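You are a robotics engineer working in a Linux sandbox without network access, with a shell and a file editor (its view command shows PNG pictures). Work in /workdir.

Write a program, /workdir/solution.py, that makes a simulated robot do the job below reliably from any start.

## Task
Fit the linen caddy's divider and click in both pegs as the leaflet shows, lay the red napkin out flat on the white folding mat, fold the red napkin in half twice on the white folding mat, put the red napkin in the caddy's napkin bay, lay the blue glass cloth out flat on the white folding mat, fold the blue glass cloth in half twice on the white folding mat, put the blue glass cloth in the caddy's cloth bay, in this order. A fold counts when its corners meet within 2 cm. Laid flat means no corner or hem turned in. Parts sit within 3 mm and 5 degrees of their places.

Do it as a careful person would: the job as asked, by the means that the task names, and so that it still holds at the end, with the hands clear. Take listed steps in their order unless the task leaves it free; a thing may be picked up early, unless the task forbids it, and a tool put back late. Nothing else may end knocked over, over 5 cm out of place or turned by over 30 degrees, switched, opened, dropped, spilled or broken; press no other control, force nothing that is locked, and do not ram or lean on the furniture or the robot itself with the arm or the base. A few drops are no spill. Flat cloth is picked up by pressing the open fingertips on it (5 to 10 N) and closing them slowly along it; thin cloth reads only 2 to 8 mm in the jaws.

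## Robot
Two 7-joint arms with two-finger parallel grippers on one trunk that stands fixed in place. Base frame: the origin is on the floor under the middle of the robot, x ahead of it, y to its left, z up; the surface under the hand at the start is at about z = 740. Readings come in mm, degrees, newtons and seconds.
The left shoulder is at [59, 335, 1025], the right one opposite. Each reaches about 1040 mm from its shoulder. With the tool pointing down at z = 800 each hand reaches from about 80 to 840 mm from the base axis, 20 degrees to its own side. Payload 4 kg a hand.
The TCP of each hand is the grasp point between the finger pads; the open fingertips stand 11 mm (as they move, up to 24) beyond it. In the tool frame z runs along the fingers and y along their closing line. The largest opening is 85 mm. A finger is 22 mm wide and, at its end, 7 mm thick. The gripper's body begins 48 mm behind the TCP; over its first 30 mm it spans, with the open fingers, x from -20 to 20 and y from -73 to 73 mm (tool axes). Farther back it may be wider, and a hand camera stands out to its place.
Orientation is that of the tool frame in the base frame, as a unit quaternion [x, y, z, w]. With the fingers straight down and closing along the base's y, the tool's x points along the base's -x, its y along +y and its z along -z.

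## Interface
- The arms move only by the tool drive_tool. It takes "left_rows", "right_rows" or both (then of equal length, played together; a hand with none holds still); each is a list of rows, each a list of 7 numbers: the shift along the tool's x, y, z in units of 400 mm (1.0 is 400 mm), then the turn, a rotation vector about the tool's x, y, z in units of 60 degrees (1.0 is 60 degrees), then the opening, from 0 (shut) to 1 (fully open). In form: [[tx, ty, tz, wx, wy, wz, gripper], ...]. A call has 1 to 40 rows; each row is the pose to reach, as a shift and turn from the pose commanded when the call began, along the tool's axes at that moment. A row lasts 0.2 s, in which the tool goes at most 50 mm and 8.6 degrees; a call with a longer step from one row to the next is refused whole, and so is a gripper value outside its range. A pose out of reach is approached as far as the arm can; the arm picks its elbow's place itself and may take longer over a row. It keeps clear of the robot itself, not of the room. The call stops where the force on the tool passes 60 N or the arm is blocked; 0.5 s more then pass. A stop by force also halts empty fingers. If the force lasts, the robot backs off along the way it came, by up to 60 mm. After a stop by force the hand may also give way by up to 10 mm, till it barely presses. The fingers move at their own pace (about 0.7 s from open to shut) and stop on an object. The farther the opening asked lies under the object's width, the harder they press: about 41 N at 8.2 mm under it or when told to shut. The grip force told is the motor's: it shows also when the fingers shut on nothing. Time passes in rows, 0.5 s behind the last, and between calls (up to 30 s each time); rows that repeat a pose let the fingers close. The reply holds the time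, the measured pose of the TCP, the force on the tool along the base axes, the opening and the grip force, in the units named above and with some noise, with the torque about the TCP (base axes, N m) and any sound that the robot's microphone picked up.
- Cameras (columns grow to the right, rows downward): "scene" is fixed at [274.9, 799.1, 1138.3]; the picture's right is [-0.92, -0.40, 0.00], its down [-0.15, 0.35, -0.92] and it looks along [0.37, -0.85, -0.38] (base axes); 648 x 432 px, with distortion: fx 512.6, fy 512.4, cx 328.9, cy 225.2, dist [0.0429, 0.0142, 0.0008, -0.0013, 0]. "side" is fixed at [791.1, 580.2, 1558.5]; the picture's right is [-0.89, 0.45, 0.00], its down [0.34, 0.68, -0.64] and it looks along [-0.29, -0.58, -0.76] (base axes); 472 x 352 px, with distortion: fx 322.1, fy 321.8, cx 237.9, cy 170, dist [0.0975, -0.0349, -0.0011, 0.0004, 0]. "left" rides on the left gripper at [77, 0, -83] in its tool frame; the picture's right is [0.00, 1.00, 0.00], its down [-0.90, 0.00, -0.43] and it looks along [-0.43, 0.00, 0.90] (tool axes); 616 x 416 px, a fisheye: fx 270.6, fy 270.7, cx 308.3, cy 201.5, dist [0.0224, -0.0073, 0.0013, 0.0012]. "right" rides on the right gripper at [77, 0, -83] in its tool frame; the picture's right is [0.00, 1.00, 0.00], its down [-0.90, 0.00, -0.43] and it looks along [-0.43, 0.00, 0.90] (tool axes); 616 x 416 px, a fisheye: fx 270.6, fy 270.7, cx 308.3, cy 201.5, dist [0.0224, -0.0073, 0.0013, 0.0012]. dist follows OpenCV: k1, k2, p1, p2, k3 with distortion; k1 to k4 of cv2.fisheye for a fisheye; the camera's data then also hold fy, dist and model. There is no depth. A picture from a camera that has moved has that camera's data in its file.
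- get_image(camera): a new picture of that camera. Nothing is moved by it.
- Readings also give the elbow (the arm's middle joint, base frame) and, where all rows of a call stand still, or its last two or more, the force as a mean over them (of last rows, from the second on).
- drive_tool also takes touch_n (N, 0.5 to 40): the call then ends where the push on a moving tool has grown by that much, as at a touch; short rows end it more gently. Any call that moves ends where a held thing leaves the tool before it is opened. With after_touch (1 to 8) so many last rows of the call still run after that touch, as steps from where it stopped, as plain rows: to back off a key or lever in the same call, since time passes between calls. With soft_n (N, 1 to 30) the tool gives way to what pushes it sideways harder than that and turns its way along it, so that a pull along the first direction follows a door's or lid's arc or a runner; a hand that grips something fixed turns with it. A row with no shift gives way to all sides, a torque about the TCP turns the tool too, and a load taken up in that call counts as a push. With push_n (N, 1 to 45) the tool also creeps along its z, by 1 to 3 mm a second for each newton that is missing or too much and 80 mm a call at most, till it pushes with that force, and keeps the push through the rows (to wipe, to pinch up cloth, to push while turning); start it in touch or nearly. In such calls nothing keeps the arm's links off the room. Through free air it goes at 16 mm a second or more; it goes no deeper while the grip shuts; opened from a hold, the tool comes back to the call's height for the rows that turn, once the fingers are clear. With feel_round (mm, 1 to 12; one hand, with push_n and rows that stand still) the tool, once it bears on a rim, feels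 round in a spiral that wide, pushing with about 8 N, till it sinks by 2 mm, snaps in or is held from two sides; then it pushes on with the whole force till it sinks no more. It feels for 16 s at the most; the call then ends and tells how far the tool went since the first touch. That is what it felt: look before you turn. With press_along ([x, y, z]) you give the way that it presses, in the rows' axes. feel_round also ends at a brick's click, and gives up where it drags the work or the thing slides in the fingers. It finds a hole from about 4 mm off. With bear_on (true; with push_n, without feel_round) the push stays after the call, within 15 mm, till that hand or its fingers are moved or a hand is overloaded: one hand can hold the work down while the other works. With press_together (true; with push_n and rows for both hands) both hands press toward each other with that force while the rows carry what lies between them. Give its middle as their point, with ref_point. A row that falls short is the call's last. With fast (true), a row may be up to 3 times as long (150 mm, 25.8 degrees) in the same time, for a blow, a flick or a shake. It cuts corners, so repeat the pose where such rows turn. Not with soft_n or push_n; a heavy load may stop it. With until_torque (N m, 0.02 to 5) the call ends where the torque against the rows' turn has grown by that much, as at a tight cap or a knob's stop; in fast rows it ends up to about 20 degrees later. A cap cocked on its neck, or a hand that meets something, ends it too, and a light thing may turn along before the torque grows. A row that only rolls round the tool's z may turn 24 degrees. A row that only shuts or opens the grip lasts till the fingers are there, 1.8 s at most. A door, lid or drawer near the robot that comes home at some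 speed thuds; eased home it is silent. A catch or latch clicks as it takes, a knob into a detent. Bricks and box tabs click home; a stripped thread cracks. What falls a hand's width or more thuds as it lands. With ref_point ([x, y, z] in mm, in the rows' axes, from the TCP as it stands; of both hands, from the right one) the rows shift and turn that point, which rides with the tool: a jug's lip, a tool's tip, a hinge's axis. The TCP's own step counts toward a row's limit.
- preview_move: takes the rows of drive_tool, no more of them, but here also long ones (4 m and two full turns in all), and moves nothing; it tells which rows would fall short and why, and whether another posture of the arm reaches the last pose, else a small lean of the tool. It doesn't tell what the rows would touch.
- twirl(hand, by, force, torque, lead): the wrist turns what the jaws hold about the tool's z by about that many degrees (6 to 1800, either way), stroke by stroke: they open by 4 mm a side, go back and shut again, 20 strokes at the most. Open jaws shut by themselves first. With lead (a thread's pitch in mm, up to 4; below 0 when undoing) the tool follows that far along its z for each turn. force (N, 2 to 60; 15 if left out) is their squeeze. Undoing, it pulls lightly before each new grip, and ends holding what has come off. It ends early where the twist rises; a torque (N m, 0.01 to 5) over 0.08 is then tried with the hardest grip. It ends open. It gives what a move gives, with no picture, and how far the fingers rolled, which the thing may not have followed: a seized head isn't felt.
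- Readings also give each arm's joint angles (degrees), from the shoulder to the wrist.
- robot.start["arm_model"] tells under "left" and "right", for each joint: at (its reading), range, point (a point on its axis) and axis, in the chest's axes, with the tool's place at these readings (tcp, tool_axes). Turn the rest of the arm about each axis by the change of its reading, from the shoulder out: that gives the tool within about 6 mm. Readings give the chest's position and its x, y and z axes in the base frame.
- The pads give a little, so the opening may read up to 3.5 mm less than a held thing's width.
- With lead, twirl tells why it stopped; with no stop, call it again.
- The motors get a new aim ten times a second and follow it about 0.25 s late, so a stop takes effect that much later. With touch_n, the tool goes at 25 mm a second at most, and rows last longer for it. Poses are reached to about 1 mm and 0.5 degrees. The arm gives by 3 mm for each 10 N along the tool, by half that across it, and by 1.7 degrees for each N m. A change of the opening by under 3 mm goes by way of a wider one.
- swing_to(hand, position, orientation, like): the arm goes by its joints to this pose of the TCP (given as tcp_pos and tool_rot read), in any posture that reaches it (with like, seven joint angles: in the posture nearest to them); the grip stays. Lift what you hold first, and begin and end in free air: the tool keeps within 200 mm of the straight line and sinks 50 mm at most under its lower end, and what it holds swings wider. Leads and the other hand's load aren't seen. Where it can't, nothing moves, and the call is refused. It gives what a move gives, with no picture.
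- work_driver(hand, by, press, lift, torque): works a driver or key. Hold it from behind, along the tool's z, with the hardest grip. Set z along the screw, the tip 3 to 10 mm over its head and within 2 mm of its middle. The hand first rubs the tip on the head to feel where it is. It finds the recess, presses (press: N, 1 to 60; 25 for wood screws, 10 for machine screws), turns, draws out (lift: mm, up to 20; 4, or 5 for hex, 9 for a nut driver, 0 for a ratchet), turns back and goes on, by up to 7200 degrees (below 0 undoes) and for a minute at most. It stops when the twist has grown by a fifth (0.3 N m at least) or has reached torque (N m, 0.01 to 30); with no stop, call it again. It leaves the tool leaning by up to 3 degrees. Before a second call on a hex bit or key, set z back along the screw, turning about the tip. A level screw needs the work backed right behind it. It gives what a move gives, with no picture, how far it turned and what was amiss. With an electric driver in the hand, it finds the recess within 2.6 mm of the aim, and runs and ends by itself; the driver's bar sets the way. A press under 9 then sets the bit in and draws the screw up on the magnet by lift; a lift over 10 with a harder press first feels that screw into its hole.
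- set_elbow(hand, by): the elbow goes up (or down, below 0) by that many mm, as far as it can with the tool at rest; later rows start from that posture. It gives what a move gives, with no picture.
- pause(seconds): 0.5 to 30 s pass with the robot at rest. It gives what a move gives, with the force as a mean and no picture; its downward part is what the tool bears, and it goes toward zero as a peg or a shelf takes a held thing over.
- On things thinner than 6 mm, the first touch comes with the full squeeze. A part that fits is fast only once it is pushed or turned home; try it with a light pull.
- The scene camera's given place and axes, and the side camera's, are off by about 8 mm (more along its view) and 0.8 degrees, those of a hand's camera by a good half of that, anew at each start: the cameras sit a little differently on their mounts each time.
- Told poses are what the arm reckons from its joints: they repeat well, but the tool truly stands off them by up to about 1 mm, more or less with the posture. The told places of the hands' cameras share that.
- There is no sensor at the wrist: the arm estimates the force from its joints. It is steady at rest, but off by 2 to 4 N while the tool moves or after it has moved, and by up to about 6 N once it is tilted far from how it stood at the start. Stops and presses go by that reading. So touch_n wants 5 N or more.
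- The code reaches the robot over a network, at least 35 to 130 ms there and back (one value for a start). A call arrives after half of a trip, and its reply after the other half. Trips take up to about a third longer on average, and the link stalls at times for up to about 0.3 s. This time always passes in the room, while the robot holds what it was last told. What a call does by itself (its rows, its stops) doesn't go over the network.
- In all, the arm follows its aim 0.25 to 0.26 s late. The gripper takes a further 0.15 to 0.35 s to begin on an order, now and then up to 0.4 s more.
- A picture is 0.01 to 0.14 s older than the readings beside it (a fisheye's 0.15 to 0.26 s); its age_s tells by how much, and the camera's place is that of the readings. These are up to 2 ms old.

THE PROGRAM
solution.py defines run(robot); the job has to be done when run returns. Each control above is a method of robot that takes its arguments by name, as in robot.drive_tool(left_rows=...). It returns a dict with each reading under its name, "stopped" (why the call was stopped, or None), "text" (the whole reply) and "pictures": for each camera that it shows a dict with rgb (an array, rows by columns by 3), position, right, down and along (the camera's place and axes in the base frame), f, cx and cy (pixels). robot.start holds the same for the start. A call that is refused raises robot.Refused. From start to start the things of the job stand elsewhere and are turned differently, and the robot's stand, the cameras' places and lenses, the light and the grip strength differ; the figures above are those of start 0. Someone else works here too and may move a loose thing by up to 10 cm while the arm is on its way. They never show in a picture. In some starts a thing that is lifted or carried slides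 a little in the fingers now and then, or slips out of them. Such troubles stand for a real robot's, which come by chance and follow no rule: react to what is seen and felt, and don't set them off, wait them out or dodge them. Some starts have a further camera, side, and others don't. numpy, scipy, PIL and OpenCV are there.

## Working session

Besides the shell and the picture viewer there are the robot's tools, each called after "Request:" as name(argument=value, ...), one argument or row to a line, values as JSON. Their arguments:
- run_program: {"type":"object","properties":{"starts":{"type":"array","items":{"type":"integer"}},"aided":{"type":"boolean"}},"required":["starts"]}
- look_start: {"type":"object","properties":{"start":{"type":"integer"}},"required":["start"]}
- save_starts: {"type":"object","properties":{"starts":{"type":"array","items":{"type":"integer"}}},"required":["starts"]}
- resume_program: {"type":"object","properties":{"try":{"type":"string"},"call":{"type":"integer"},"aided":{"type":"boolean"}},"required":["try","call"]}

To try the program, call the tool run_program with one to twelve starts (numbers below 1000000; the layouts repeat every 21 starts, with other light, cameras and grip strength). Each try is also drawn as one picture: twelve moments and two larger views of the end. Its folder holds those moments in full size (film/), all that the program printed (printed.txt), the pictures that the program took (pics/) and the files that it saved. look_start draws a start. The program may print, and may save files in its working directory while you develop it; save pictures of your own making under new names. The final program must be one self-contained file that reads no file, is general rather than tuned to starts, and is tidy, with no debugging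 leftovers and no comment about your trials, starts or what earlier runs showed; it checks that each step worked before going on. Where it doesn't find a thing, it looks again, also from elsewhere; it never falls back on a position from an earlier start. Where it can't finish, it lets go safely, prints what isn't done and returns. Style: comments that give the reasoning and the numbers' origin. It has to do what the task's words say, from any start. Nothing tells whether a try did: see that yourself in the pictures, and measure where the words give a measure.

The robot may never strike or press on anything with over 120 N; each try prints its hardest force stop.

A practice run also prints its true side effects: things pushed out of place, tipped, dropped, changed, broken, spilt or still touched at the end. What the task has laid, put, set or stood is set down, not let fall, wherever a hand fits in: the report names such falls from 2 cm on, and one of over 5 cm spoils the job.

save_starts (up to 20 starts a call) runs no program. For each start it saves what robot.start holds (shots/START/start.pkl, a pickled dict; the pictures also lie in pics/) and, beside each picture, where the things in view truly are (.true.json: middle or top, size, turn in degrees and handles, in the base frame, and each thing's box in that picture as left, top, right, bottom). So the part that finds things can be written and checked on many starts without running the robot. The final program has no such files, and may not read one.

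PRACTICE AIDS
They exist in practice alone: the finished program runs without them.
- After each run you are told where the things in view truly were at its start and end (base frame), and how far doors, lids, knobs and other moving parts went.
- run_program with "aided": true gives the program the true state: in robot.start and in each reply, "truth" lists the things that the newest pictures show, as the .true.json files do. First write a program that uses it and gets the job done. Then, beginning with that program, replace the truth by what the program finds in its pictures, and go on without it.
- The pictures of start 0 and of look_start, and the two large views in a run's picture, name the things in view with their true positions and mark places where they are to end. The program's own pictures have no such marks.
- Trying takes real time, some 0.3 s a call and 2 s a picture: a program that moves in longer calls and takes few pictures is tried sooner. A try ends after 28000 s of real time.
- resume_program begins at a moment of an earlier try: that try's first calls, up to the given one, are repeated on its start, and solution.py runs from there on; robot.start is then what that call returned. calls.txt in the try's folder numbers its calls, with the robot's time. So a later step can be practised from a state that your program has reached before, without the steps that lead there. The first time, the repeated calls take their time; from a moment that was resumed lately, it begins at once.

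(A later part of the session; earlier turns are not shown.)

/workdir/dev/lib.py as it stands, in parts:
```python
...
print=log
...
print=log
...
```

```bash
cd /workdir; ls runs | tail -14; for s in 3319 3386; do d=$(ls -d runs/076*$s); echo == $d; grep -v "CHECKPOINT\|^   q \|ways\|share\|elbow\| draw \|TRUTH  t\|nudge end\|smoothed" $d/log.txt | cut -c1-190; done
```

```text
075_start3269
075_start3295
076_start3297
076_start3319
076_start3342
076_start3364
076_start3386
076_start3410
076_start3433
076_start3455
076_start3478
076_start3500
076_start3523
076_start3545
== runs/076_start3319
empty {'left': 0.0, 'right': 0.0}
mount left [ 0.8  6.4 -4.6  0.3 -0.3 -0.2]
mount right [ 0.2  0.9  1.1 -0.3  0.2  0. ]
mat [ 397.7 -135.1  742.     0.1    0.    90. ] 0.74
sockets 0.56 [337.7 264.2 780. ] [536.8 264.6 780. ] 2
LOOK 1 red area 0.25 box [161.6 185.9] whole True
 MOVE drag [0.5] [('c3', 42, 35, 'z-1')]
  pinched [('r', 'W52', 'lean0', 2.4)]  r:c0[12, -25, -18] r:c3[-39, -7, -17]
LOOK 2 red area 0.29 box [262.4 143.6] whole True
 MOVE pair 0.48 cost 22 [0.95, 0.4] [('c2', -2, 0, 'z1'), ('c3', 110, 45, 'z2')]
  pinched [('l', 'W32', 'lean0', 0.3), ('r', 'W52', 'lean-8', 3.1)]  l:c2[1, -28, -10] l:c1[30, 12, -12] r:c3[-40, -61, -24]
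  pinched [('l', 'W41', 'lean0', 2.1)]  l:c2[-1, 0, -1] l:c1[29, 6, -12]
 201:0.0(2.1 2.8) 211:0.7(2.1 2.8) 220:0.7(2.1 2.8) 230:2.3(2.1 2.8) 239:4.6(2.1 2.8)  TRUTH hanging span 232 t=134 [[-41, -37, 332], [26, 42, 141], [1, 117, 324], [-47, -92, 309]] open 0.15
  lay: held 22 [36. 36.] beyond False cost 9 flip False
  TRUTH down  l:c2[1, 0, -1] r:c3[-58, 56, 17] t=141 [[141, -64, 14], [-46, -4, 2], [130, 71, 7], [138, -85, 44]] open 0.4 top 44 d [197, 192, 161, 36, 136, 206]
LOOK 3 red area 0.43 box [208.  265.2] whole True
 MOVE pair 0.54 cost 19 [0.95, 0.38] [('c1', -3, 0, 'z2'), ('c3', 60, -76, 'z13')]
  pinched [('l', 'W32', 'lean0', 1.8), ('r', 'W52', 'lean0', 3.8)]  l:c1[-8, 0, 0] r:c3[63, -41, 3]
 231:0.0(1.8 2.4) 242:-0.3(1.8 2.4) 252:-0.6(1.8 2.4) 262:-0.3(1.8 2.4) 272:-0.4(1.8 2.4) 282:0.0(1.8 2.4) 292:0.8(1.8 2.4) 300:2.6(1.8 2.4) 309:5.7(1.8 2.4)  TRUTH hanging span 300 t=190 [[
  lay: held 22 [31.7 31.7] beyond False cost 8 flip True
  TRUTH down  l:c1[-7, 1, 1] r:c3[81, 11, -13] t=197 [[39, -155, 1], [123, 100, 8], [-63, -39, 12], [62, -254, 0]] open 0.58 top 31 d [269, 233, 249, 101, 155, 360]
LOOK 4 red area 0.61 box [255.3 286.5] whole False
LOOK 5 red area 0.59 box [254.5 280.5] whole True
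 MOVE pair 0.55 cost 15 [0.95, 0.95] [('c2', 3, -12, 'z12'), ('c3', -4, 1, 'z0')]
  pinched [('l', 'W32', 'lean0', 1.8), ('r', 'W32', 'lean0', 2.4)]  l:c2[7, 0, 20] r:c3[-4, 1, -1]
 199:0.0(1.8 2.4) 209:-0.4(1.8 2.4) 220:0.2(1.8 2.4) 229:0.8(1.8 2.4) 239:3.1(1.8 2.4)  TRUTH hanging span 233 t=233 [[-1, -173, 85], [5, 93, 77], [-1, 122, 345], [1, -113, 329]] open 0.07 t
  lay: held 14 [42.3 42.3] beyond False cost 12 flip True
  TRUTH down  l:c2[2, 1, 20] r:c3[-5, 1, -1] t=240 [[-97, -175, 9], [-131, 101, 1], [135, 119, 27], [133, -113, 7]] open 0.86 top 27 d [279, 268, 233, 239, 376, 341]
LOOK 6 red area 0.89 box [288.8 289.1] whole True
  flat? gaps [ 6.   1.2 48.8  2.6] waves 39 short 44 area 0.89
 MOVE pair 0.95 cost 43 [0.95, 0.95] [('c1', -3, -4, 'z1'), ('c0', -2, 0, 'z8')]
  pinched [('l', 'W32', 'lean0', 1.8), ('r', 'W32', 'lean-11', 0.0)]  l:c1[2, 0, 0] r:c0[-4, 6, -10]
  pinched [('r', 'W41', 'lean-11', 0.0)]  r:c0[-7, 6, -18]
  pinched [('r', 'W50', 'lean-11', 0.0)]  r:c0[-12, 5, -12]
Laying out the red cloth: the fingers missed the cloth.
LOOK 7 red area 0.90 box [290.3 294.8] whole True
  flat? gaps [10.1 14.7 60.6  3.7] waves 27 short 12 area 0.90
 MOVE pair 0.49 cost 61 [0.95, 0.95] [('c1', 2, -4, 'z1'), ('c0', -7, 0, 'z-1')]
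  pinched [('l', 'W32', 'lean0', 1.8), ('r', 'W32', 'lean-15', 0.0)]  l:c1[6, 0, 0] r:c0[6, 14, -16]
  pinched [('r', 'W41', 'lean-15', 0.0)]  r:c0[4, 12, -15]
  pinched [('r', 'W50', 'lean-16', 0.0)]  r:c0[4, 14, -13]
Laying out the red cloth: the fingers missed the cloth.
LOOK 8 red area 0.90 box [294.8 294.4] whole True
  flat? gaps [14.9 10.1 60.3  4.7] waves 27 short 5 area 0.90
SETBACK the red cloth won't lie flat
== runs/076_start3386
empty {'left': 0.0, 'right': 0.0}
mount left [-0.2  3.4 -0.9  0.5  0.3  0.2]
mount right [ 7.  -0.8  1.8  0.1 -0.1  0.3]
mat [ 547.5 -183.8  742.    -0.1    0.    90. ] 0.57
sockets 0.46 [486.8 215.9 780. ] [686.9 215.4 780. ] 5
LOOK 1 blue area 0.23 box [175. 151.] whole True
LOOK 2 blue area 0.23 box [174.9 146.8] whole True
 MOVE drag [0.95] [('c1', 5, 7, 'z-1')]
  pinched [('r', 'W32', 'lean0', 3.0)]  r:c1[-2, 4, -7]
LOOK 3 blue area 0.51 box [174.1 376.2] whole True
 MOVE pair 0.54 cost 27 [0.95, 0.07] [('c3', -1, -2, 'z2'), ('c1', 31, -70, 'z-1')]
  pinched [('l', 'W32', 'lean0', 2.2), ('r', 'W52', 'lean0', 3.0)]  l:c3[2, 0, 5] r:c1[64, 15, -14]
 253:0.0(2.2 3.0) 263:1.0(2.2 3.0) 273:1.6(2.2 3.0) 283:0.7(2.2 3.0) 294:1.1(2.2 3.0) 303:0.7(2.2 3.0) 313:1.7(2.2 3.0) 322:2.8(2.2 3.0) 333:3.0(2.2 3.0) 341:4.0(2.2 3.0)  TRUTH hanging span
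  lay: held 22 [92.9 52.9] beyond False cost 12 flip True
  TRUTH down  l:c3[4, 0, 5] r:c1[54, 7, 14] t=128 [[30, -176, 5], [87, -299, 19], [-68, -78, 4], [132, 68, 17]] open 0.62 top 43 d [136, 270, 249, 265, 139, 370]
LOOK 4 blue area 0.71 box [268.4 312.5] whole True
LOOK 5 blue area 0.70 box [267.  312.2] whole True
 MOVE pair 0.77 cost 26 [0.95, 0.95] [('c2', -4, -2, 'z4'), ('c1', 14, 5, 'z20')]
  pinched [('l', 'W32', 'lean4', 1.9), ('r', 'W32', 'lean0', 1.9)]  l:c2[-2, 0, 8] r:c1[-10, 0, 11]
 244:0.0(1.9 1.9) 253:0.4(1.9 1.9) 263:0.4(1.9 1.9) 272:-0.4(1.9 1.9) 282:0.2(1.9 1.9) 292:1.8(1.9 1.9) 301:3.3(1.9 1.9)  TRUTH hanging span 295 t=163 [[24, -179, 94], [-1, -149, 339], [0, 1
  lay: held 12 [43.6  3.6] beyond True cost 18 flip True
  TRUTH down  l:c2[-5, 0, 10] r:c1[-7, 0, 11] t=171 [[-119, -176, 1], [132, -152, 19], [122, 144, 17], [-117, 122, 6]] open 0.94 top 28 d [253, 297, 241, 299, 402, 371]
LOOK 6 blue area 1.03 box [315.3 281.3] whole True
  flat? gaps [1.1 6.7 0.8 7.5] waves 12 short 2 area 1.03
  DEFECTS  c0NR(in -5 side -3 z 1 gap 1) c1FR(in 15 side -1 z 1 gap 7) c2FL(in -2 side -8 z 1 gap 1) c3NL(in 6 side -5 z 6 gap 8) d [266, 302, 270, 299] open 0.98
  square_up [[0, 11], [1, 12], [0, 15], [0, 20]]
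LOOK 7 blue area 1.04 box [317.9 283.8] whole True
  flat? gaps [0.4 7.4 1.2 6.5] waves 12 short 0 area 1.04
  DEFECTS  c0NR(in -5 side -2 z 1 gap 0) c1FR(in 15 side 4 z 1 gap 7) c2FL(in -2 side -4 z 1 gap 1) c3NL(in 6 side -7 z 3 gap 6) d [267, 302, 271, 299] open 0.99
  square_up [[0, 12], [-3, 9], [0, 13], [-3, 19]]
LOOK 8 blue area 1.04 box [317.5 284.4] whole True
  flat? gaps [0.9 5.7 1.5 7. ] waves 12 short -0 area 1.04
  DEFECTS  c0NR(in -7 side -3 z 0 gap 1) c1FR(in 13 side 3 z 1 gap 6) c2FL(in -2 side -3 z 1 gap 2) c3NL(in 7 side -7 z 4 gap 7) d [266, 299, 272, 301] open 0.99
  square_up [[-2, 12], [-2, 9], [0, 16], [-3, 18]]
   nudged [[0, 16], [-3, 18]] -> [[-7, 13, 1], [0, 2, 0], [-1, 12, 0], [-1, 13, -1]]
LOOK 9 blue area 1.05 box [319.9 284.5] whole True
  flat? gaps [ 0.2  2.9  1.  11.8] waves 12 short -4 area 1.05
  DEFECTS  c0NR(in -6 side -2 z 1 gap 0) c1FR(in 5 side 5 z 1 gap 3) c2FL(in -1 side -3 z 1 gap 1) c3NL(in 11 side -8 z 3 gap 12) d [273, 309, 272, 301] open 1.0
  square_up [[3, 0], [0, -1], [-1, 2], [-1, 2]]
LOOK 10 blue area 1.01 box [311.8 280. ] whole False
LOOK 11 blue area 1.01 box [307.3 283.1] whole True
  flat? gaps [ 0.6  1.1  1.5 10.9] waves 13 short 8 area 1.01
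  DEFECTS  c0NR(in -8 side -2 z 1 gap 1) c1FR(in -0 side 3 z 1 gap 1) c2FL(in -0 side -1 z 1 gap 2) c3NL(in 11 side -1 z 7 gap 11) d [279, 306, 248, 299] open 0.95
  square_up [[11, -45], [9, -33], [13, -26], [-7, -36]]
   nudged [[11, -45], [9, -33]] -> [[14, -43, 0], [-2, -16, 0], [5, -21, 0], [-17, -39, -1]]
LOOK 12 blue area 1.04 box [283.9 318.8] whole True
  flat? gaps [8.6 1.4 9.5 1.1] waves 16 short -1 area 1.04
  DEFECTS  c0NR(in -6 side -1 z 1 gap 1) c1FR(in 18 side -2 z 1 gap 9) c2FL(in -0 side -2 z 1 gap 1) c3NL(in 9 side -1 z 6 gap 9) d [263, 301, 270, 302] open 1.0
  square_up [[9, 5], [-3, -1], [3, 0], [7, -4]]
   nudged [[7, -4], [-3, -1]] -> [[0, -1, 0], [0, 0, 0], [7, -4, 0], [4, -1, 0]]
LOOK 13 blue area 1.03 box [282.3 318.1] whole True
  flat? gaps [ 9.1  1.3 11.8  0.4] waves 17 short -2 area 1.03
  DEFECTS  c0NR(in -7 side -2 z 1 gap 1) c1FR(in 21 side -2 z 1 gap 12) c2FL(in -2 side -4 z 1 gap 0) c3NL(in 9 side -4 z 6 gap 9) d [263, 297, 273, 302] open 0.99
  square_up [[3, 2], [-2, -2], [1, 0], [0, 0]]
 MOVE pair 0.90 cost 33 [0.95, 0.95] [('c3', 0, -3, 'z6'), ('c0', -5, -1, 'z1')]
  pinched [('l', 'W32', 'lean-3', 3.0), ('r', 'W32', 'lean-4', 0.0)]  l:c3[2, 1, 6] r:c0[2, 26, -14]
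  pinched [('r', 'W41', 'lean-4', 1.9)]  r:c0[1, 2, -1]
 252:0.0(3.0 1.9) 263:0.8(3.0 1.9) 273:0.9(3.0 1.9) 283:3.2(3.0 1.9)  TRUTH hanging span 277 t=331 [[-1, -141, 326], [-21, -143, 80], [2, 152, 64], [-1, 140, 331]] open 0.07 top 339 d [246, 
  lay: held 22 [35.7  4.3] beyond True cost 9 flip True
  TRUTH down  l:c3[3, 0, 6] r:c0[0, 0, 0] t=339 [[119, -149, 7], [-129, -154, 11], [-138, 147, 1], [122, 126, 15]] open 0.98 top 18 d [249, 302, 262, 276, 393, 377]
LOOK 14 blue area 1.05 box [314.5 287.1] whole True
  flat? gaps [ 5.4  4.7 12.2  1.7] waves 15 short 2 area 1.05
  DEFECTS  c0FR(in 1 side -10 z 6 gap 5) c1NR(in 12 side -4 z 11 gap 5) c2NL(in -4 side -2 z 1 gap 2) c3FL(in 14 side -4 z 8 gap 12) d [263, 302, 268, 286] open 1.0
  square_up [[2, 1], [10, 4], [-6, 14], [-5, 4]]
  (left the tool, going on)
  (left the tool, going on)
LOOK 15 blue area 1.06 box [321.  286.5] whole True
  flat? gaps [0.2 4.3 2.  2. ] waves 12 short 3 area 1.06
  DEFECTS  c0FR(in -6 side 1 z 5 gap 4) c1NR(in 1 side -3 z 13 gap 0) c2NL(in -4 side -4 z 1 gap 2) c3FL(in 6 side -4 z 1 gap 2) d [275, 310, 271, 304] open 1.0
SETBACK the blue cloth won't lie flat
```

```bash
cd /workdir; for d in runs/07[2-6]*; do if grep -q "hanging t" $d/log.txt 2>/dev/null; then echo "== ${d##*/}"; grep -B8 -A6 "hanging t" $d/log.txt | grep "TWICE t\|hanging\|down t\|free\|STOWED t\|pinched\|CARRY\|stow options" | grep -v CHECKPOINT | sed 's/SPREAD //; s/, /,/g; s/^ *//' | cut -c1-170; fi; done | head -120
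```

```text
== 072_start2323
TWICE t=348 sides [145,155,152,156] xy 20 3d 21 L2-4 [[-6,2],[-8,-7],[-18,-8]] z [1,1,5,7] top 23
stow options [6,3] aside 11
pinched [('r','W50','lean0',6.8)]  r:c1[54,94,-21]
hanging t368 3d 61 L2-4 [[4,-19],[28,-18],[34,-33]] z [23,27,46,61]
down t373 3d 39 L2-4 [[-4,-13],[-19,-12],[-30,-24]] z [3,4,7,9]
free t376 3d 38 L2-4 [[-4,-13],[-19,-12],[-29,-24]] z [3,4,7,9]
STOWED t=381 sides [150,155,153,163] xy 38 3d 38 L2-4 [[-13,4],[-12,19],[-24,29]] z [3,4,7,9] top 34 in bay [-78. -71.] [82. 89.]
== 072_start2381
TWICE t=393 sides [148,140,150,149] xy 155 3d 156 L2-4 [[-3,5],[1,-3],[-131,-83]] z [2,5,5,20] top 33
stow options [1,51] aside -6
pinched [('l','W50','lean0',4.6)]  l:c0[7,2,16]
hanging t417 3d 168 L2-4 [[8,2],[26,-4],[4,-73]] z [31,41,38,182]
down t421 3d 143 L2-4 [[-5,5],[3,-5],[-118,-75]] z [4,6,6,34]
free t424 3d 152 L2-4 [[-5,5],[3,-5],[-131,-73]] z [4,6,6,31]
STOWED t=427 sides [152,138,161,147] xy 150 3d 153 L2-4 [[-5,5],[5,-3],[73,131]] z [4,6,6,32] top 35 in bay [-76. -67.] [74. 94.]
== 072_start2394
TWICE t=377 sides [159,148,138,151] xy 16 3d 18 L2-4 [[7,14],[14,4],[6,5]] z [0,3,11,4] top 24
stow options [2,26] aside -7
pinched [('l','W50','lean0',2.3)]  l:c3[-56,90,-28]
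hanging t401 3d 25 L2-4 [[-4,13],[10,15],[2,12]] z [39,36,45,60]
down t405 3d 21 L2-4 [[6,15],[-1,9],[-15,14]] z [3,7,13,7]
free t408 3d 21 L2-4 [[6,15],[-1,9],[-15,14]] z [3,7,13,7]
STOWED t=412 sides [151,157,148,132] xy 21 3d 21 L2-4 [[-15,-6],[-9,1],[-14,15]] z [3,7,13,7] top 41 in bay [-81. -66.] [73. 94.]
== 072_start2417
TWICE t=330 sides [163,155,155,141] xy 20 3d 22 L2-4 [[-10,17],[4,18],[-12,10]] z [1,1,1,14] top 30
stow options [1,76] aside -5
pinched [('l','W50','lean0',3.5)]  l:c3[-55,95,-14]
hanging t354 3d 39 L2-4 [[12,7],[15,7],[24,8]] z [41,59,47,71]
down t358 3d 27 L2-4 [[-14,8],[1,11],[-22,9]] z [3,3,3,15]
free t361 3d 27 L2-4 [[-13,8],[2,11],[-22,9]] z [3,3,3,15]
STOWED t=363 sides [160,134,171,151] xy 24 3d 27 L2-4 [[-8,13],[-11,-2],[-9,22]] z [3,3,3,15] top 37 in bay [-69. -70.] [80. 95.]
== 072_start2446
TWICE t=368 sides [164,161,146,143] xy 145 3d 146 L2-4 [[-16,22],[24,10],[-115,-33]] z [1,9,1,15] top 26
stow options [0,27] aside 1
pinched [('l','W50','lean0',3.2)]  l:c1[-22,3,21]
hanging t391 3d 168 L2-4 [[15,17],[21,16],[17,-34]] z [43,66,36,196]
down t396 3d 142 L2-4 [[-18,16],[10,14],[-116,-43]] z [3,7,5,37]
free t398 3d 154 L2-4 [[-18,16],[10,14],[-133,-38]] z [3,7,5,26]
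STOWED t=402 sides [157,153,143,142] xy 152 3d 154 L2-4 [[-16,18],[-14,-10],[38,133]] z [3,7,5,26] top 31 in bay [-84. -70.] [77. 93.]
== 073_start2633
TWICE t=432 sides [147,169,141,161] xy 26 3d 30 L2-4 [[-3,6],[12,10],[18,19]] z [1,2,1,16] top 24
stow options [40,23,173,148]
pinched [('l','W44','lean0',2.4)]  l:c3[1,8,-2] l:c2[-9,15,-6] l:c1[-1,17,-11] l:c0[-4,1,22]
hanging t459 3d 259 L2-4 [[50,23],[86,0],[93,2]] z [36,21,253,276]
down t464 3d 207 L2-4 [[36,37],[-45,202],[-41,195]] z [0,8,11,33]
free t468 3d 224 L2-4 [[36,36],[-52,209],[-59,215]] z [0,8,4,26]
STOWED t=473 sides [138,234,168,258] xy 223 3d 224 L2-4 [[-36,-36],[-209,52],[-215,59]] z [0,8,4,26] top 49 in bay [ -98. -131.] [146.  83.]
== 074_start2793
TWICE t=390 sides [139,156,139,161] xy 24 3d 25 L2-4 [[0,6],[7,10],[-2,-12]] z [1,2,9,16] top 21
stow options [2,75] aside -6
pinched [('l','W50','lean0',8.4)]  l:c3[-50,86,-11]
hanging t413 3d 52 L2-4 [[26,12],[33,17],[45,-2]] z [48,56,50,74]
down t417 3d 24 L2-4 [[2,1],[13,-2],[-6,-15]] z [3,5,12,19]
free t420 3d 24 L2-4 [[2,0],[13,-2],[-6,-15]] z [3,5,12,19]
STOWED t=422 sides [161,127,158,120] xy 23 3d 24 L2-4 [[0,-2],[2,-13],[15,6]] z [3,5,12,19] top 29 in bay [-81. -67.] [84. 95.]
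== 074_start2838
TWICE t=391 sides [142,162,142,153] xy 17 3d 17 L2-4 [[-10,8],[7,8],[-7,-2]] z [1,6,7,10] top 26
stow options [3,70] aside 7
pinched [('l','W50','lean0',3.6)]  l:c1[49,99,-18]
hanging t419 3d 51 L2-4 [[-15,-24],[-21,-26],[-17,-30]] z [28,56,42,65]
down t424 3d 34 L2-4 [[23,-14],[7,-12],[28,-18]] z [3,8,8,9]
free t426 3d 36 L2-4 [[24,-14],[8,-12],[30,-19]] z [3,8,8,9]
STOWED t=429 sides [141,159,146,171] xy 36 3d 36 L2-4 [[14,24],[12,8],[19,30]] z [3,8,8,9] top 31 in bay [-76. -77.] [74. 94.]
== 074_start2860
TWICE t=405 sides [146,144,150,152] xy 10 3d 12 L2-4 [[3,-5],[4,3],[7,-7]] z [1,1,5,8] top 21
stow options [31,74] aside 9
pinched [('l','W50','lean-3',2.7)]  l:c3[67,90,-19]
hanging t434 3d 27 L2-4 [[-3,6],[-14,9],[-21,3]] z [40,44,45,56]
down t439 3d 16 L2-4 [[2,5],[0,14],[10,7]] z [3,4,8,13]
free t441 3d 15 L2-4 [[2,5],[0,14],[9,7]] z [3,4,7,13]
STOWED t=457 sides [148,166,147,143] xy 14 3d 15 L2-4 [[-5,2],[-14,0],[-7,9]] z [3,4,7,13] top 26 in bay [-78. -75.] [92. 94.]
== 074_start2974
TWICE t=339 sides [156,141,157,141] xy 23 3d 23 L2-4 [[10,3],[-4,1],[-11,-7]] z [1,5,4,8] top 27
stow options [3,23] aside 9
pinched [('l','W50','lean0',9.9)]  l:c2[55,99,-19]
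hanging t360 3d 73 L2-4 [[27,22],[19,35],[23,40]] z [21,31,62,77]
down t365 3d 56 L2-4 [[-6,16],[-37,29],[-47,31]] z [3,7,3,5]
free t367 3d 56 L2-4 [[-6,16],[-37,29],[-47,31]] z [3,7,3,5]
STOWED t=370 sides [140,153,157,184] xy 56 3d 56 L2-4 [[16,6],[29,37],[31,47]] z [3,7,3,5] top 23 in bay [-68. -86.] [90. 92.]
== 074_start2998
TWICE t=458 sides [152,149,146,148] xy 18 3d 21 L2-4 [[-7,3],[-4,-3],[-18,4]] z [1,1,5,12] top 26
stow options [4,40] aside -6
pinched [('l','W50','lean0',2.7)]  l:c3[-65,93,-15]
hanging t479 3d 55 L2-4 [[22,3],[34,-5],[36,6]] z [21,37,36,62]
down t484 3d 36 L2-4 [[-16,-2],[-13,-13],[-35,-1]] z [3,7,9,13]
free t486 3d 36 L2-4 [[-16,-2],[-13,-13],[-35,-1]] z [3,7,9,13]
STOWED t=491 sides [165,152,145,147] xy 35 3d 36 L2-4 [[2,16],[13,13],[1,35]] z [3,7,9,13] top 25 in bay [-72. -72.] [80. 92.]
== 075_start3092
TWICE t=374 sides [143,144,142,165] xy 12 3d 18 L2-4 [[0,4],[-10,0],[-9,-4]] z [2,4,9,17] top 28
pinched [('r','W66','lean0',6.1)]  r:c3[-47,73,-5]
hanging t390 3d 62 L2-4 [[11,31],[21,30],[32,25]] z [30,44,64,77]
free t396 3d 38 L2-4 [[-1,24],[-13,25],[-26,25]] z [1,2,7,14]
TWICE t=398 sides [154,146,160,147] xy 36 3d 38 L2-4 [[-1,24],[-13,25],[-26,25]] z [1,2,7,14] top 49
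TWICE t=415 sides [162,147,163,152] xy 39 3d 41 L2-4 [[1,30],[-9,33],[-22,32]] z [1,3,9,13] top 46
pinched [('r','W46','lean0',3.2)]  r:c2[-2,125,-25]
hanging t430 3d 48 L2-4 [[21,-4],[30,5],[33,24]] z [26,28,34,51]
free t438 3d 32 L2-4 [[19,-11],[24,-19],[-1,-10]] z [1,1,9,24]
TWICE t=440 sides [159,154,155,148] xy 31 3d 32 L2-4 [[19,-11],[24,-19],[-1,-10]] z [1,1,9,24] top 35
pinched [('r','W36','lean0',6.7)]  r:c3[-52,96,3]
hanging t454 3d 97 L2-4 [[-25,8],[-21,3],[37,27]] z [44,1,8,73]
free t461 3d 35 L2-4 [[2,16],[1,9],[1,30]] z [8,1,5,26]
TWICE t=463 sides [130,200,127,142] xy 30 3d 35 L2-4 [[2,16],[1,9],[1,30]] z [8,1,5,26] top 57
pinched [('r','W64','lean0',3.2)]  r:c2[-23,-2,-12] r:c0[-28,10,-14] r:c1[-31,20,-16]
hanging t479 3d 161 L2-4 [[-98,-76],[1,-109],[-88,-101]] z [1,76,119,38]
free t485 3d 129 L2-4 [[-66,-60],[29,-43],[-77,-102]] z [1,7,1,20]
TWICE t=488 sides [137,163,176,172] xy 128 3d 129 L2-4 [[-66,-60],[29,-43],[-77,-102]] z [1,7,1,20] top 45
== 075_start3109
TWICE t=429 sides [151,147,147,150] xy 36 3d 37 L2-4 [[-2,15],[-11,6],[-8,-21]] z [7,6,11,10] top 25
pinched [('r','W34','lean0',2.5)]  r:c2[46,104,-14]
hanging t444 3d 49 L2-4 [[-9,26],[5,16],[13,11]] z [19,18,49,59]
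free t450 3d 26 L2-4 [[4,25],[-13,12],[-16,12]] z [5,1,8,8]
TWICE t=454 sides [155,138,143,153] xy 25 3d 26 L2-4 [[4,25],[-13,12],[-16,12]] z [5,1,8,8] top 27
TWICE t=475 sides [157,144,133,150] xy 26 3d 27 L2-4 [[5,26],[-7,18],[-7,20]] z [4,1,10,12] top 27
pinched [('l','W66','lean0',4.7)]  l:c1[47,76,-18]
hanging t497 3d 57 L2-4 [[-16,33],[0,31],[-3,36]] z [39,39,73,83]
free t503 3d 47 L2-4 [[1,37],[-17,34],[-24,40]] z [4,1,7,4]
TWICE t=508 sides [155,149,161,141] xy 47 3d 47 L2-4 [[1,37],[-17,34],[-24,40]] z [4,1,7,4] top 38
TWICE t=534 sides [144,154,125,146] xy 43 3d 44 L2-4 [[6,37],[-6,36],[-4,43]] z [2,1,8,12] top 32
pinched [('r','W46','lean0',2.8)]  r:c1[-54,123,-25]
```

```bash
cd /workdir; for d in runs/07[3-6]*; do if grep -q "^TWICE t" $d/log.txt 2>/dev/null; then echo "== ${d##*/}"; awk '/^TWICE t/{f=1} /hanging t/{if(f) exit} f' $d/log.txt | grep "TWICE t\|nudged\|drawn\| draw \|STROKED\|smoothed t" | grep -v CHECKPOINT | sed 's/SPREAD //; s/, /,/g; s/^ *//; s/sides \[[^]]*\] //; s/xy [0-9]* //; s/top.*//' | awk '/^draw /{n++; if(n>1){last=$0; next}} !/^draw /{if(last)print last; last=""; n=0} {print}' | cut -c1-130; fi; done | head -130
```

```text
== 073_start2633
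TWICE t=376 3d 17 L2-4 [[-2,7],[14,9],[11,8]] z [1,1,5,9] 
draw l [-0. -0.] grown [0. 0.] t383 3d 17 L2-4 [[-2,7],[14,9],[11,8]] z [1,1,5,10]
drawn t385 3d 17 L2-4 [[-2,7],[14,9],[11,8]] z [1,1,5,9]
TWICE t=391 3d 17 L2-4 [[-2,7],[14,9],[11,8]] z [1,1,5,9] 
TWICE t=432 3d 30 L2-4 [[-3,6],[12,10],[18,19]] z [1,2,1,16] 
== 074_start2793
TWICE t=371 3d 33 L2-4 [[-2,3],[1,1],[-9,-27]] z [1,3,9,15] 
draw l0 [1. 0.] z0.8 grown [0. 0.] t378 3d 33 L2-4 [[-2,3],[1,1],[-10,-27]] z [1,3,10,15]
draw l0 [10. 10.] z0.7 grown [6.5 3.5] t383 3d 29 L2-4 [[1,6],[8,6],[-1,-19]] z [1,1,9,16]
drawn t385 3d 25 L2-4 [[0,6],[7,10],[-2,-12]] z [1,2,9,16]
TWICE t=390 3d 25 L2-4 [[0,6],[7,10],[-2,-12]] z [1,2,9,16] 
== 074_start2838
TWICE t=374 3d 22 L2-4 [[-13,1],[1,-1],[-16,-14]] z [1,8,7,8] 
draw r0 [0. 0.] z0.8 grown [0. 0.] t380 3d 24 L2-4 [[-13,0],[0,-2],[-16,-15]] z [1,10,9,10]
draw r0 [10. 10.] z0.9 grown [4.5 4. ] t385 3d 17 L2-4 [[-9,5],[6,4],[-8,-6]] z [1,9,11,13]
drawn t387 3d 17 L2-4 [[-10,8],[7,8],[-7,-2]] z [1,6,7,10]
TWICE t=391 3d 17 L2-4 [[-10,8],[7,8],[-7,-2]] z [1,6,7,10] 
== 074_start2860
TWICE t=380 3d 24 L2-4 [[0,-5],[-13,-2],[-16,-17]] z [1,2,8,6] 
draw r0 [ 0. -1.] z-0.3 grown [0. 0.] t387 3d 24 L2-4 [[0,-5],[-13,-2],[-16,-17]] z [1,2,9,6]
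draw r0 [27.  9.] z0.1 grown [5.  3.5] t398 3d 16 L2-4 [[3,-5],[4,2],[9,-11]] z [1,2,7,8]
drawn t400 3d 12 L2-4 [[3,-5],[4,3],[7,-7]] z [1,1,5,8]
TWICE t=405 3d 12 L2-4 [[3,-5],[4,3],[7,-7]] z [1,1,5,8] 
== 074_start2974
TWICE t=328 3d 24 L2-4 [[10,1],[-3,-3],[-11,-11]] z [1,5,5,8] 
draw r0 [-1.  0.] z0.8 grown [0. 0.] t332 3d 25 L2-4 [[10,1],[-3,-3],[-11,-12]] z [1,5,5,8]
draw r0 [-0.  5.] z0.6 grown [0.  2.5] t334 3d 24 L2-4 [[10,3],[-3,0],[-11,-8]] z [1,6,4,7]
drawn t336 3d 23 L2-4 [[10,3],[-4,1],[-11,-7]] z [1,5,4,8]
TWICE t=339 3d 23 L2-4 [[10,3],[-4,1],[-11,-7]] z [1,5,4,8] 
== 074_start2998
TWICE t=433 3d 36 L2-4 [[-11,3],[-14,-7],[-34,-7]] z [1,4,7,12] 
draw l0 [-0.  0.] z0.6 grown [0. 0.] t440 3d 38 L2-4 [[-11,3],[-14,-7],[-35,-8]] z [1,4,7,14]
draw l0 [27. 10.] z0.0 grown [0.5 3.5] t450 3d 20 L2-4 [[-7,4],[-5,-4],[-11,0]] z [0,1,3,17]
drawn t452 3d 21 L2-4 [[-7,3],[-4,-3],[-18,4]] z [1,1,5,12]
TWICE t=458 3d 21 L2-4 [[-7,3],[-4,-3],[-18,4]] z [1,1,5,12] 
== 075_start3092
TWICE t=340 3d 29 L2-4 [[-6,2],[-16,-4],[-13,-22]] z [3,4,10,16] 
draw l0 [-0.  1.] z1.6 grown [0. 0.] t347 3d 28 L2-4 [[-5,2],[-16,-4],[-14,-21]] z [2,3,7,15]
draw l0 [13.  9.] z1.2 grown [2.5 2.5] t353 3d 22 L2-4 [[-2,3],[-10,-1],[0,-14]] z [1,1,6,15]
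drawn t354 3d 20 L2-4 [[-1,3],[-10,-1],[-8,-10]] z [2,3,9,17]
TWICE t=360 3d 20 L2-4 [[-1,3],[-10,-1],[-8,-10]] z [2,3,9,17] 
TWICE t=374 3d 18 L2-4 [[0,4],[-10,0],[-9,-4]] z [2,4,9,17] 
== 075_start3109
TWICE t=398 3d 41 L2-4 [[-6,16],[-20,2],[-20,-22]] z [8,7,7,8] 
draw r0 [ 0. -0.] z3.9 grown [0. 0.] t402 3d 40 L2-4 [[-6,16],[-20,1],[-20,-22]] z [8,7,7,7]
draw r0 [15.  1.] z-0.4 grown [2.5 1. ] t409 3d 40 L2-4 [[-4,16],[-18,0],[-10,-23]] z [5,5,7,11]
drawn t410 3d 40 L2-4 [[-3,15],[-15,0],[-7,-24]] z [6,6,8,13]
TWICE t=413 3d 40 L2-4 [[-3,15],[-15,0],[-7,-24]] z [6,6,8,13] 
TWICE t=429 3d 37 L2-4 [[-2,15],[-11,6],[-8,-21]] z [7,6,11,10] 
== 075_start3166
TWICE t=458 3d 54 L2-4 [[-7,4],[-12,-11],[-34,-39]] z [1,2,5,18] 
draw l0 [ 0. -0.] z0.1 grown [0. 0.] t465 3d 57 L2-4 [[-7,4],[-11,-11],[-39,-41]] z [1,2,4,2]
draw l0 [17.  9.] z0.3 grown [2. 5.] t472 3d 46 L2-4 [[2,7],[1,-7],[-23,-32]] z [1,2,4,2]
drawn t474 3d 51 L2-4 [[2,7],[0,-7],[-28,-32]] z [1,2,4,14]
TWICE t=479 3d 51 L2-4 [[2,7],[0,-7],[-28,-32]] z [1,2,4,14] 
TWICE t=496 3d 50 L2-4 [[2,6],[1,-7],[-28,-32]] z [1,2,4,15] 
== 075_start3175
TWICE t=358 3d 26 L2-4 [[1,0],[-13,-5],[-2,-25]] z [1,5,4,8] 
draw r0 [ 0. -1.] z1.0 grown [0. 0.] t366 3d 25 L2-4 [[1,1],[-13,-5],[-2,-24]] z [1,4,4,7]
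draw r0 [7. 9.] z1.1 grown [4.5 3.5] t371 3d 22 L2-4 [[1,3],[-8,3],[5,-14]] z [1,4,5,8]
drawn t373 3d 22 L2-4 [[0,5],[-9,6],[5,-11]] z [1,5,4,7]
TWICE t=378 3d 22 L2-4 [[0,5],[-9,6],[5,-11]] z [1,5,4,7] 
TWICE t=396 3d 25 L2-4 [[1,6],[-8,6],[12,-9]] z [1,4,4,8] 
== 075_start3195
TWICE t=371 3d 193 L2-4 [[-7,-1],[-13,-15],[-146,-123]] z [1,1,3,29] 
draw l0 [1. 0.] z-1.6 grown [0. 0.] t378 3d 193 L2-4 [[-7,-1],[-13,-15],[-146,-123]] z [1,2,4,29]
draw l0 [17. 10.] z-1.4 grown [4. 6.] t385 3d 188 L2-4 [[2,3],[4,-8],[-135,-124]] z [1,4,8,21]
drawn t386 3d 189 L2-4 [[2,3],[4,-8],[-136,-124]] z [1,1,5,22]
TWICE t=392 3d 189 L2-4 [[2,3],[4,-8],[-136,-124]] z [1,1,5,22] 
TWICE t=410 3d 188 L2-4 [[3,3],[4,-7],[-134,-124]] z [1,1,5,21] 
== 075_start3230
TWICE t=410 3d 37 L2-4 [[2,6],[5,-5],[-4,-28]] z [1,1,15,15] 
draw l0 [ 1. -0.] z1.0 grown [0. 0.] t418 3d 37 L2-4 [[2,6],[3,-4],[-5,-28]] z [1,1,15,15]
draw l0 [7. 5.] z1.3 grown [7.  2.5] t422 3d 34 L2-4 [[2,8],[10,-2],[1,-23]] z [1,1,15,14]
drawn t423 3d 33 L2-4 [[2,9],[11,-1],[2,-21]] z [1,1,15,15]
TWICE t=429 3d 33 L2-4 [[2,9],[11,-1],[2,-21]] z [1,1,15,15] 
TWICE t=447 3d 27 L2-4 [[2,9],[14,-1],[4,-16]] z [1,1,11,12] 
== 075_start3269
TWICE t=530 3d 59 L2-4 [[-23,37],[-13,5],[-38,45]] z [1,1,5,1] 
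draw l0 [ 0. -1.] z0.8 grown [0. 0.] t537 3d 59 L2-4 [[-23,37],[-13,5],[-38,45]] z [1,1,6,1]
draw l0 [0. 3.] z0.7 grown [1.  2.5] t539 3d 60 L2-4 [[-23,37],[-13,6],[-37,47]] z [1,1,5,1]
drawn t541 3d 66 L2-4 [[-23,37],[-13,6],[-40,52]] z [1,1,6,1]
TWICE t=546 3d 66 L2-4 [[-23,37],[-13,6],[-40,52]] z [1,1,6,1] 
TWICE t=564 3d 66 L2-4 [[-23,37],[-14,6],[-40,53]] z [1,1,6,1] 
== 075_start3295
TWICE t=459 3d 41 L2-4 [[2,1],[-12,-16],[-10,-38]] z [1,1,18,6] 
draw r0 [ 0. -1.] z-0.4 grown [0. 0.] t466 3d 40 L2-4 [[2,2],[-13,-16],[-11,-36]] z [1,1,18,5]
draw r0 [17. 12.] z0.1 grown [4.5 2. ] t472 3d 27 L2-4 [[3,3],[-4,-11],[6,-24]] z [1,2,19,6]
drawn t474 3d 24 L2-4 [[2,2],[-3,-9],[4,-21]] z [1,1,18,6]
TWICE t=480 3d 24 L2-4 [[2,2],[-3,-9],[4,-21]] z [1,1,18,6] 
TWICE t=497 3d 19 L2-4 [[1,2],[1,-5],[5,-16]] z [1,1,17,7] 
== 076_start3342
TWICE t=386 3d 36 L2-4 [[-8,7],[0,-6],[-23,-22]] z [1,5,18,17] 
TWICE t=400 3d 36 L2-4 [[-10,7],[0,-5],[-24,-21]] z [1,5,16,17] 
STROKED t411 3d 43 L2-4 [[7,19],[32,28],[10,32]] z [1,0,2,8]
TWICE t=416 3d 211 L2-4 [[7,8],[19,-84],[-173,-103]] z [1,1,10,3] 
smoothed t428 3d 213 L2-4 [[8,9],[19,-84],[-173,-103]] z [1,1,10,3]
TWICE t=434 3d 213 L2-4 [[8,9],[19,-84],[-173,-103]] z [1,1,10,3] 
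draw l0 [ 0. -0.] z5.5 grown [0. 0.] t441 3d 213 L2-4 [[8,9],[19,-84],[-173,-103]] z [1,1,10,3]
draw l0 [7. 7.] z-0.8 grown [3.5 4. ] t445 3d 214 L2-4 [[12,11],[21,-82],[-170,-102]] z [1,1,10,4]
drawn t446 3d 214 L2-4 [[11,13],[20,-80],[-170,-102]] z [1,1,11,3]
TWICE t=452 3d 214 L2-4 [[11,13],[20,-80],[-170,-102]] z [1,1,11,3] 
== 076_start3364
TWICE t=420 3d 39 L2-4 [[-1,-1],[-17,-34],[-9,-31]] z [8,9,15,14] 
STROKED t435 3d 35 L2-4 [[-6,-3],[-2,-19],[-2,15]] z [6,4,11,1]
TWICE t=440 3d 35 L2-4 [[-6,-3],[-2,-19],[-2,15]] z [6,4,11,1] 
TWICE t=455 3d 37 L2-4 [[-5,-3],[-1,-18],[-4,17]] z [6,4,12,1] 
STROKED12 t470 3d 35 L2-4 [[-5,-5],[12,-10],[5,23]] z [3,2,12,1]
TWICE t=476 3d 35 L2-4 [[-5,-5],[12,-10],[5,23]] z [3,2,12,1] 
nudged [[21,0]] -> [[19,-8,3],[0,0,1],[0,-1,0],[1,-3,-3]]
TWICE t=492 3d 21 L2-4 [[-4,-5],[15,-11],[13,4]] z [4,2,9,4] 
== 076_start3410
TWICE t=322 3d 34 L2-4 [[-1,-3],[-18,-17],[-16,-27]] z [1,3,13,14] 
TWICE t=336 3d 32 L2-4 [[-2,-5],[-17,-18],[-17,-25]] z [2,3,13,11] 
STROKED t349 3d 12 L2-4 [[-2,-3],[1,-4],[3,-8]] z [1,2,12,10]
TWICE t=355 3d 12 L2-4 [[-2,-3],[1,-4],[3,-8]] z [1,2,12,10] 
smoothed t369 3d 21 L2-4 [[-2,-3],[3,0],[-2,17]] z [1,2,6,7]
TWICE t=375 3d 21 L2-4 [[-2,-3],[3,0],[-2,17]] z [1,2,6,7] 
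nudged [[13,0]] -> [[8,2,3],[5,0,4],[0,0,0],[0,0,0]]
TWICE t=384 3d 15 L2-4 [[-2,-3],[3,-5],[0,9]] z [1,2,10,10] 
draw r0 [-0. -0.] z5.5 grown [0. 0.] t391 3d 15 L2-4 [[-2,-3],[3,-5],[-1,9]] z [1,2,10,10]
draw r0 [14. -1.] z0.0 grown [ 2.  -0.5] t396 3d 15 L2-4 [[-2,-3],[6,-4],[2,8]] z [1,2,6,12]
drawn t398 3d 17 L2-4 [[-2,-3],[5,-3],[6,8]] z [1,2,7,12]
TWICE t=403 3d 17 L2-4 [[-2,-3],[5,-3],[6,8]] z [1,2,7,12] 
== 076_start3433
TWICE t=367 3d 34 L2-4 [[-5,2],[-23,-25],[-23,-23]] z [6,7,11,14] 
TWICE t=380 3d 34 L2-4 [[-5,1],[-23,-25],[-29,-1]] z [6,7,11,7] 
STROKED t395 3d 25 L2-4 [[-5,2],[-9,-10],[-6,15]] z [2,2,8,5]
TWICE t=400 3d 25 L2-4 [[-5,2],[-9,-10],[-6,15]] z [2,2,8,5] 
```

```bash
cd /workdir; ls runs/076_start3410 | head -50; cat runs/076_start3410/printed.txt | head; python3 - <<'E'
import pickle,glob
f=sorted(glob.glob('/workdir/runs/076_start3410/look*.pkl'))[-1]
d=pickle.load(open(f,'rb')); print(d['truth'])
E
```

```text
behind300.jpg
bench.pkl
calls.txt
draw2472.jpg
draw2484.jpg
draw2496.jpg
draw2510.jpg
draw2522.jpg
draw2534.jpg
draw2547.jpg
draw2635.jpg
draw2648.jpg
draw2660.jpg
draw2672.jpg
draw2685.jpg
draw3912.jpg
draw3924.jpg
draw3936.jpg
draw3949.jpg
draw3961.jpg
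film
film.png
log.txt
look01.jpg
look01.pkl
look02.jpg
look02.pkl
look03.jpg
look03.pkl
look04.jpg
look04.pkl
look05.jpg
look05.pkl
look06.jpg
look06.pkl
look07.jpg
look07.pkl
look08.jpg
look08.pkl
look09.jpg
look09.pkl
look10.jpg
look10.pkl
look11.jpg
look11.pkl
look12.jpg
look12.pkl
look13.jpg
look13.pkl
look14.jpg
{'name': 'red napkin', 'centre': [449.0, 220.0, 749.0], 'corners': [[361.0, 274.0, 747.0], [391.0, 127.0, 747.0], [545.0, 184.0, 749.0], [502.0, 298.0, 761.0]], 'top_z': 774.0, 'own_corners': [[545.0, 184.0, 749.0], [528.0, 170.0, 758.0], [526.0, 161.0, 746.0], [535.0, 168.0, 745.0]], 'lies_open': 0.26}
```

```bash
cd /workdir; for s in 3410 3433 3364; do d=$(ls -d runs/076*$s); grep -A8 "MOVE stow" $d/log.txt | grep -v "CHECK\|^   q" | cut -c1-170; grep -n "LOOK\|MOVE stow" $d/log.txt | grep -B1 -A1 "MOVE stow" | cut -c1-60; done; cat dev/sheet.py
```

```text
 MOVE stow [50] [('c2', 134, 63, 'z2')]
  pinched [('r', 'W50', 'lean0', 2.9)]  r:c3[67, 87, -26]
   hanging t445 SPREAD 3d 39 L2-4 [[3, 10], [-10, 9], [-20, -10]] z [49, 42, 51, 67]
   down t449 SPREAD 3d 31 L2-4 [[-7, 9], [2, 7], [17, -10]] z [3, 4, 16, 8]
   free t452 SPREAD 3d 30 L2-4 [[7, -9], [-2, -7], [-16, 10]] z [3, 4, 16, 7]
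LOOK 19 red area 0.27 box [162.8 153.9] whole True
  TRUTH  t=457 [[48, 267, 7], [31, 253, 16], [29, 244, 4], [38, 251, 3]] open 0.26 top 32 d [23, 15, 11, 19, 29, 14]
STOWED t=457 sides [138, 151, 164, 146] SPREAD xy 30 3d 30 L2-4 [[-9, -7], [-7, 2], [10, 16]] z [3, 4, 16, 7] top 32 in bay [-80. -76.] [105.  95.]
146:LOOK 18 red area 0.26 box [148.1 157.5] whole True
155: MOVE stow [50] [('c2', 134, 63, 'z2')]
160:LOOK 19 red area 0.27 box [162.8 153.9] whole True
 MOVE stow [50] [('c3', 148, -41, 'z9')]
  pinched [('l', 'W50', 'lean0', 3.6)]  l:c3[-42, 106, -20]
   hanging t461 SPREAD 3d 55 L2-4 [[27, 31], [50, -18], [37, 4]] z [59, 79, 70, 71]
   down t466 SPREAD 3d 52 L2-4 [[-2, 2], [14, -47], [13, -23]] z [5, 6, 11, 6]
   free t468 SPREAD 3d 52 L2-4 [[-2, 2], [13, -47], [11, -23]] z [5, 6, 12, 6]
LOOK 17 blue area 0.28 box [167.9 163.9] whole True
  TRUTH  t=471 [[39, 259, 6], [41, 257, 5], [64, 246, 6], [88, 244, 12]] open 0.27 top 36 d [3, 25, 24, 51, 28, 49]
STOWED t=471 sides [138, 156, 160, 149] SPREAD xy 51 3d 52 L2-4 [[-2, 2], [47, -13], [23, -11]] z [5, 6, 12, 6] top 36 in bay [-98. -67.] [77. 95.]
145:LOOK 16 blue area 0.27 box [149.5 155. ] whole True
152: MOVE stow [50] [('c3', 148, -41, 'z9')]
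157:LOOK 17 blue area 0.28 box [167.9 163.9] whole True
 MOVE stow [50] [('c2', 128, -65, 'z2')]
  pinched [('l', 'W50', 'lean0', 2.8)]  l:c2[-69, 84, -23]
   hanging t514 SPREAD 3d 34 L2-4 [[8, 5], [31, 14], [12, 20]] z [53, 52, 52, 57]
   down t518 SPREAD 3d 32 L2-4 [[2, -2], [6, -12], [-6, 14]] z [7, 8, 17, 3]
   free t521 SPREAD 3d 32 L2-4 [[2, -1], [6, -11], [-6, 15]] z [7, 8, 17, 3]
LOOK 17 red area 0.27 box [156.7 163.6] whole True
  TRUTH  t=525 [[-151, 255, 3], [-136, 249, 7], [-135, 247, 8], [-125, 243, 17]] open 0.26 top 36 d [16, 2, 14, 31, 18, 16]
STOWED t=525 sides [151, 166, 156, 131] SPREAD xy 29 3d 32 L2-4 [[1, -2], [11, -6], [-15, 6]] z [7, 8, 17, 3] top 36 in bay [-92. -69.] [80. 95.]
148:LOOK 16 red area 0.25 box [157.7 152.9] whole True
155: MOVE stow [50] [('c2', 128, -65, 'z2')]
160:LOOK 17 red area 0.27 box [156.7 163.6] whole True
import sys,glob,cv2,numpy as np,os
fs=[f for a in sys.argv[3:] for f in sorted(glob.glob('/workdir/runs/'+a),key=os.path.getmtime)]
H=int(sys.argv[1]); n=int(sys.argv[2]); ims=[]
for f in fs:
    im=cv2.imread(f); 
    if 'snap' in f and 'scene' in f: im=im[100:400,130:530]
    im=cv2.resize(im,(int(im.shape[1]*H/im.shape[0]),H)); cv2.putText(im,os.path.basename(f)[:-4],(3,H-5),0,0.5,(0,255,255),1); ims.append(im)
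rows=[np.hstack(ims[k:k+n]) for k in range(0,len(ims),n)]; W=max(r.shape[1] for r in rows)
cv2.imwrite('/workdir/view/a.png',np.vstack([np.pad(r,((0,0),(0,W-r.shape[1]),(0,0))) for r in rows]))
```

```bash
cd /workdir; python3 - <<'E'
import cv2,numpy as np
L=[('3410',18,19),('3433',16,17),('3364',16,17)]
rows=[]
for k in (1,2):
    rows.append(np.hstack([cv2.resize(cv2.imread('runs/076_start%s/look%02d.jpg'%(l[0],l[k]))[110:410,110:410],(450,450)) for l in L]))
cv2.imwrite('view/a.png',np.vstack(rows))
E
```

```text
(no output)
```

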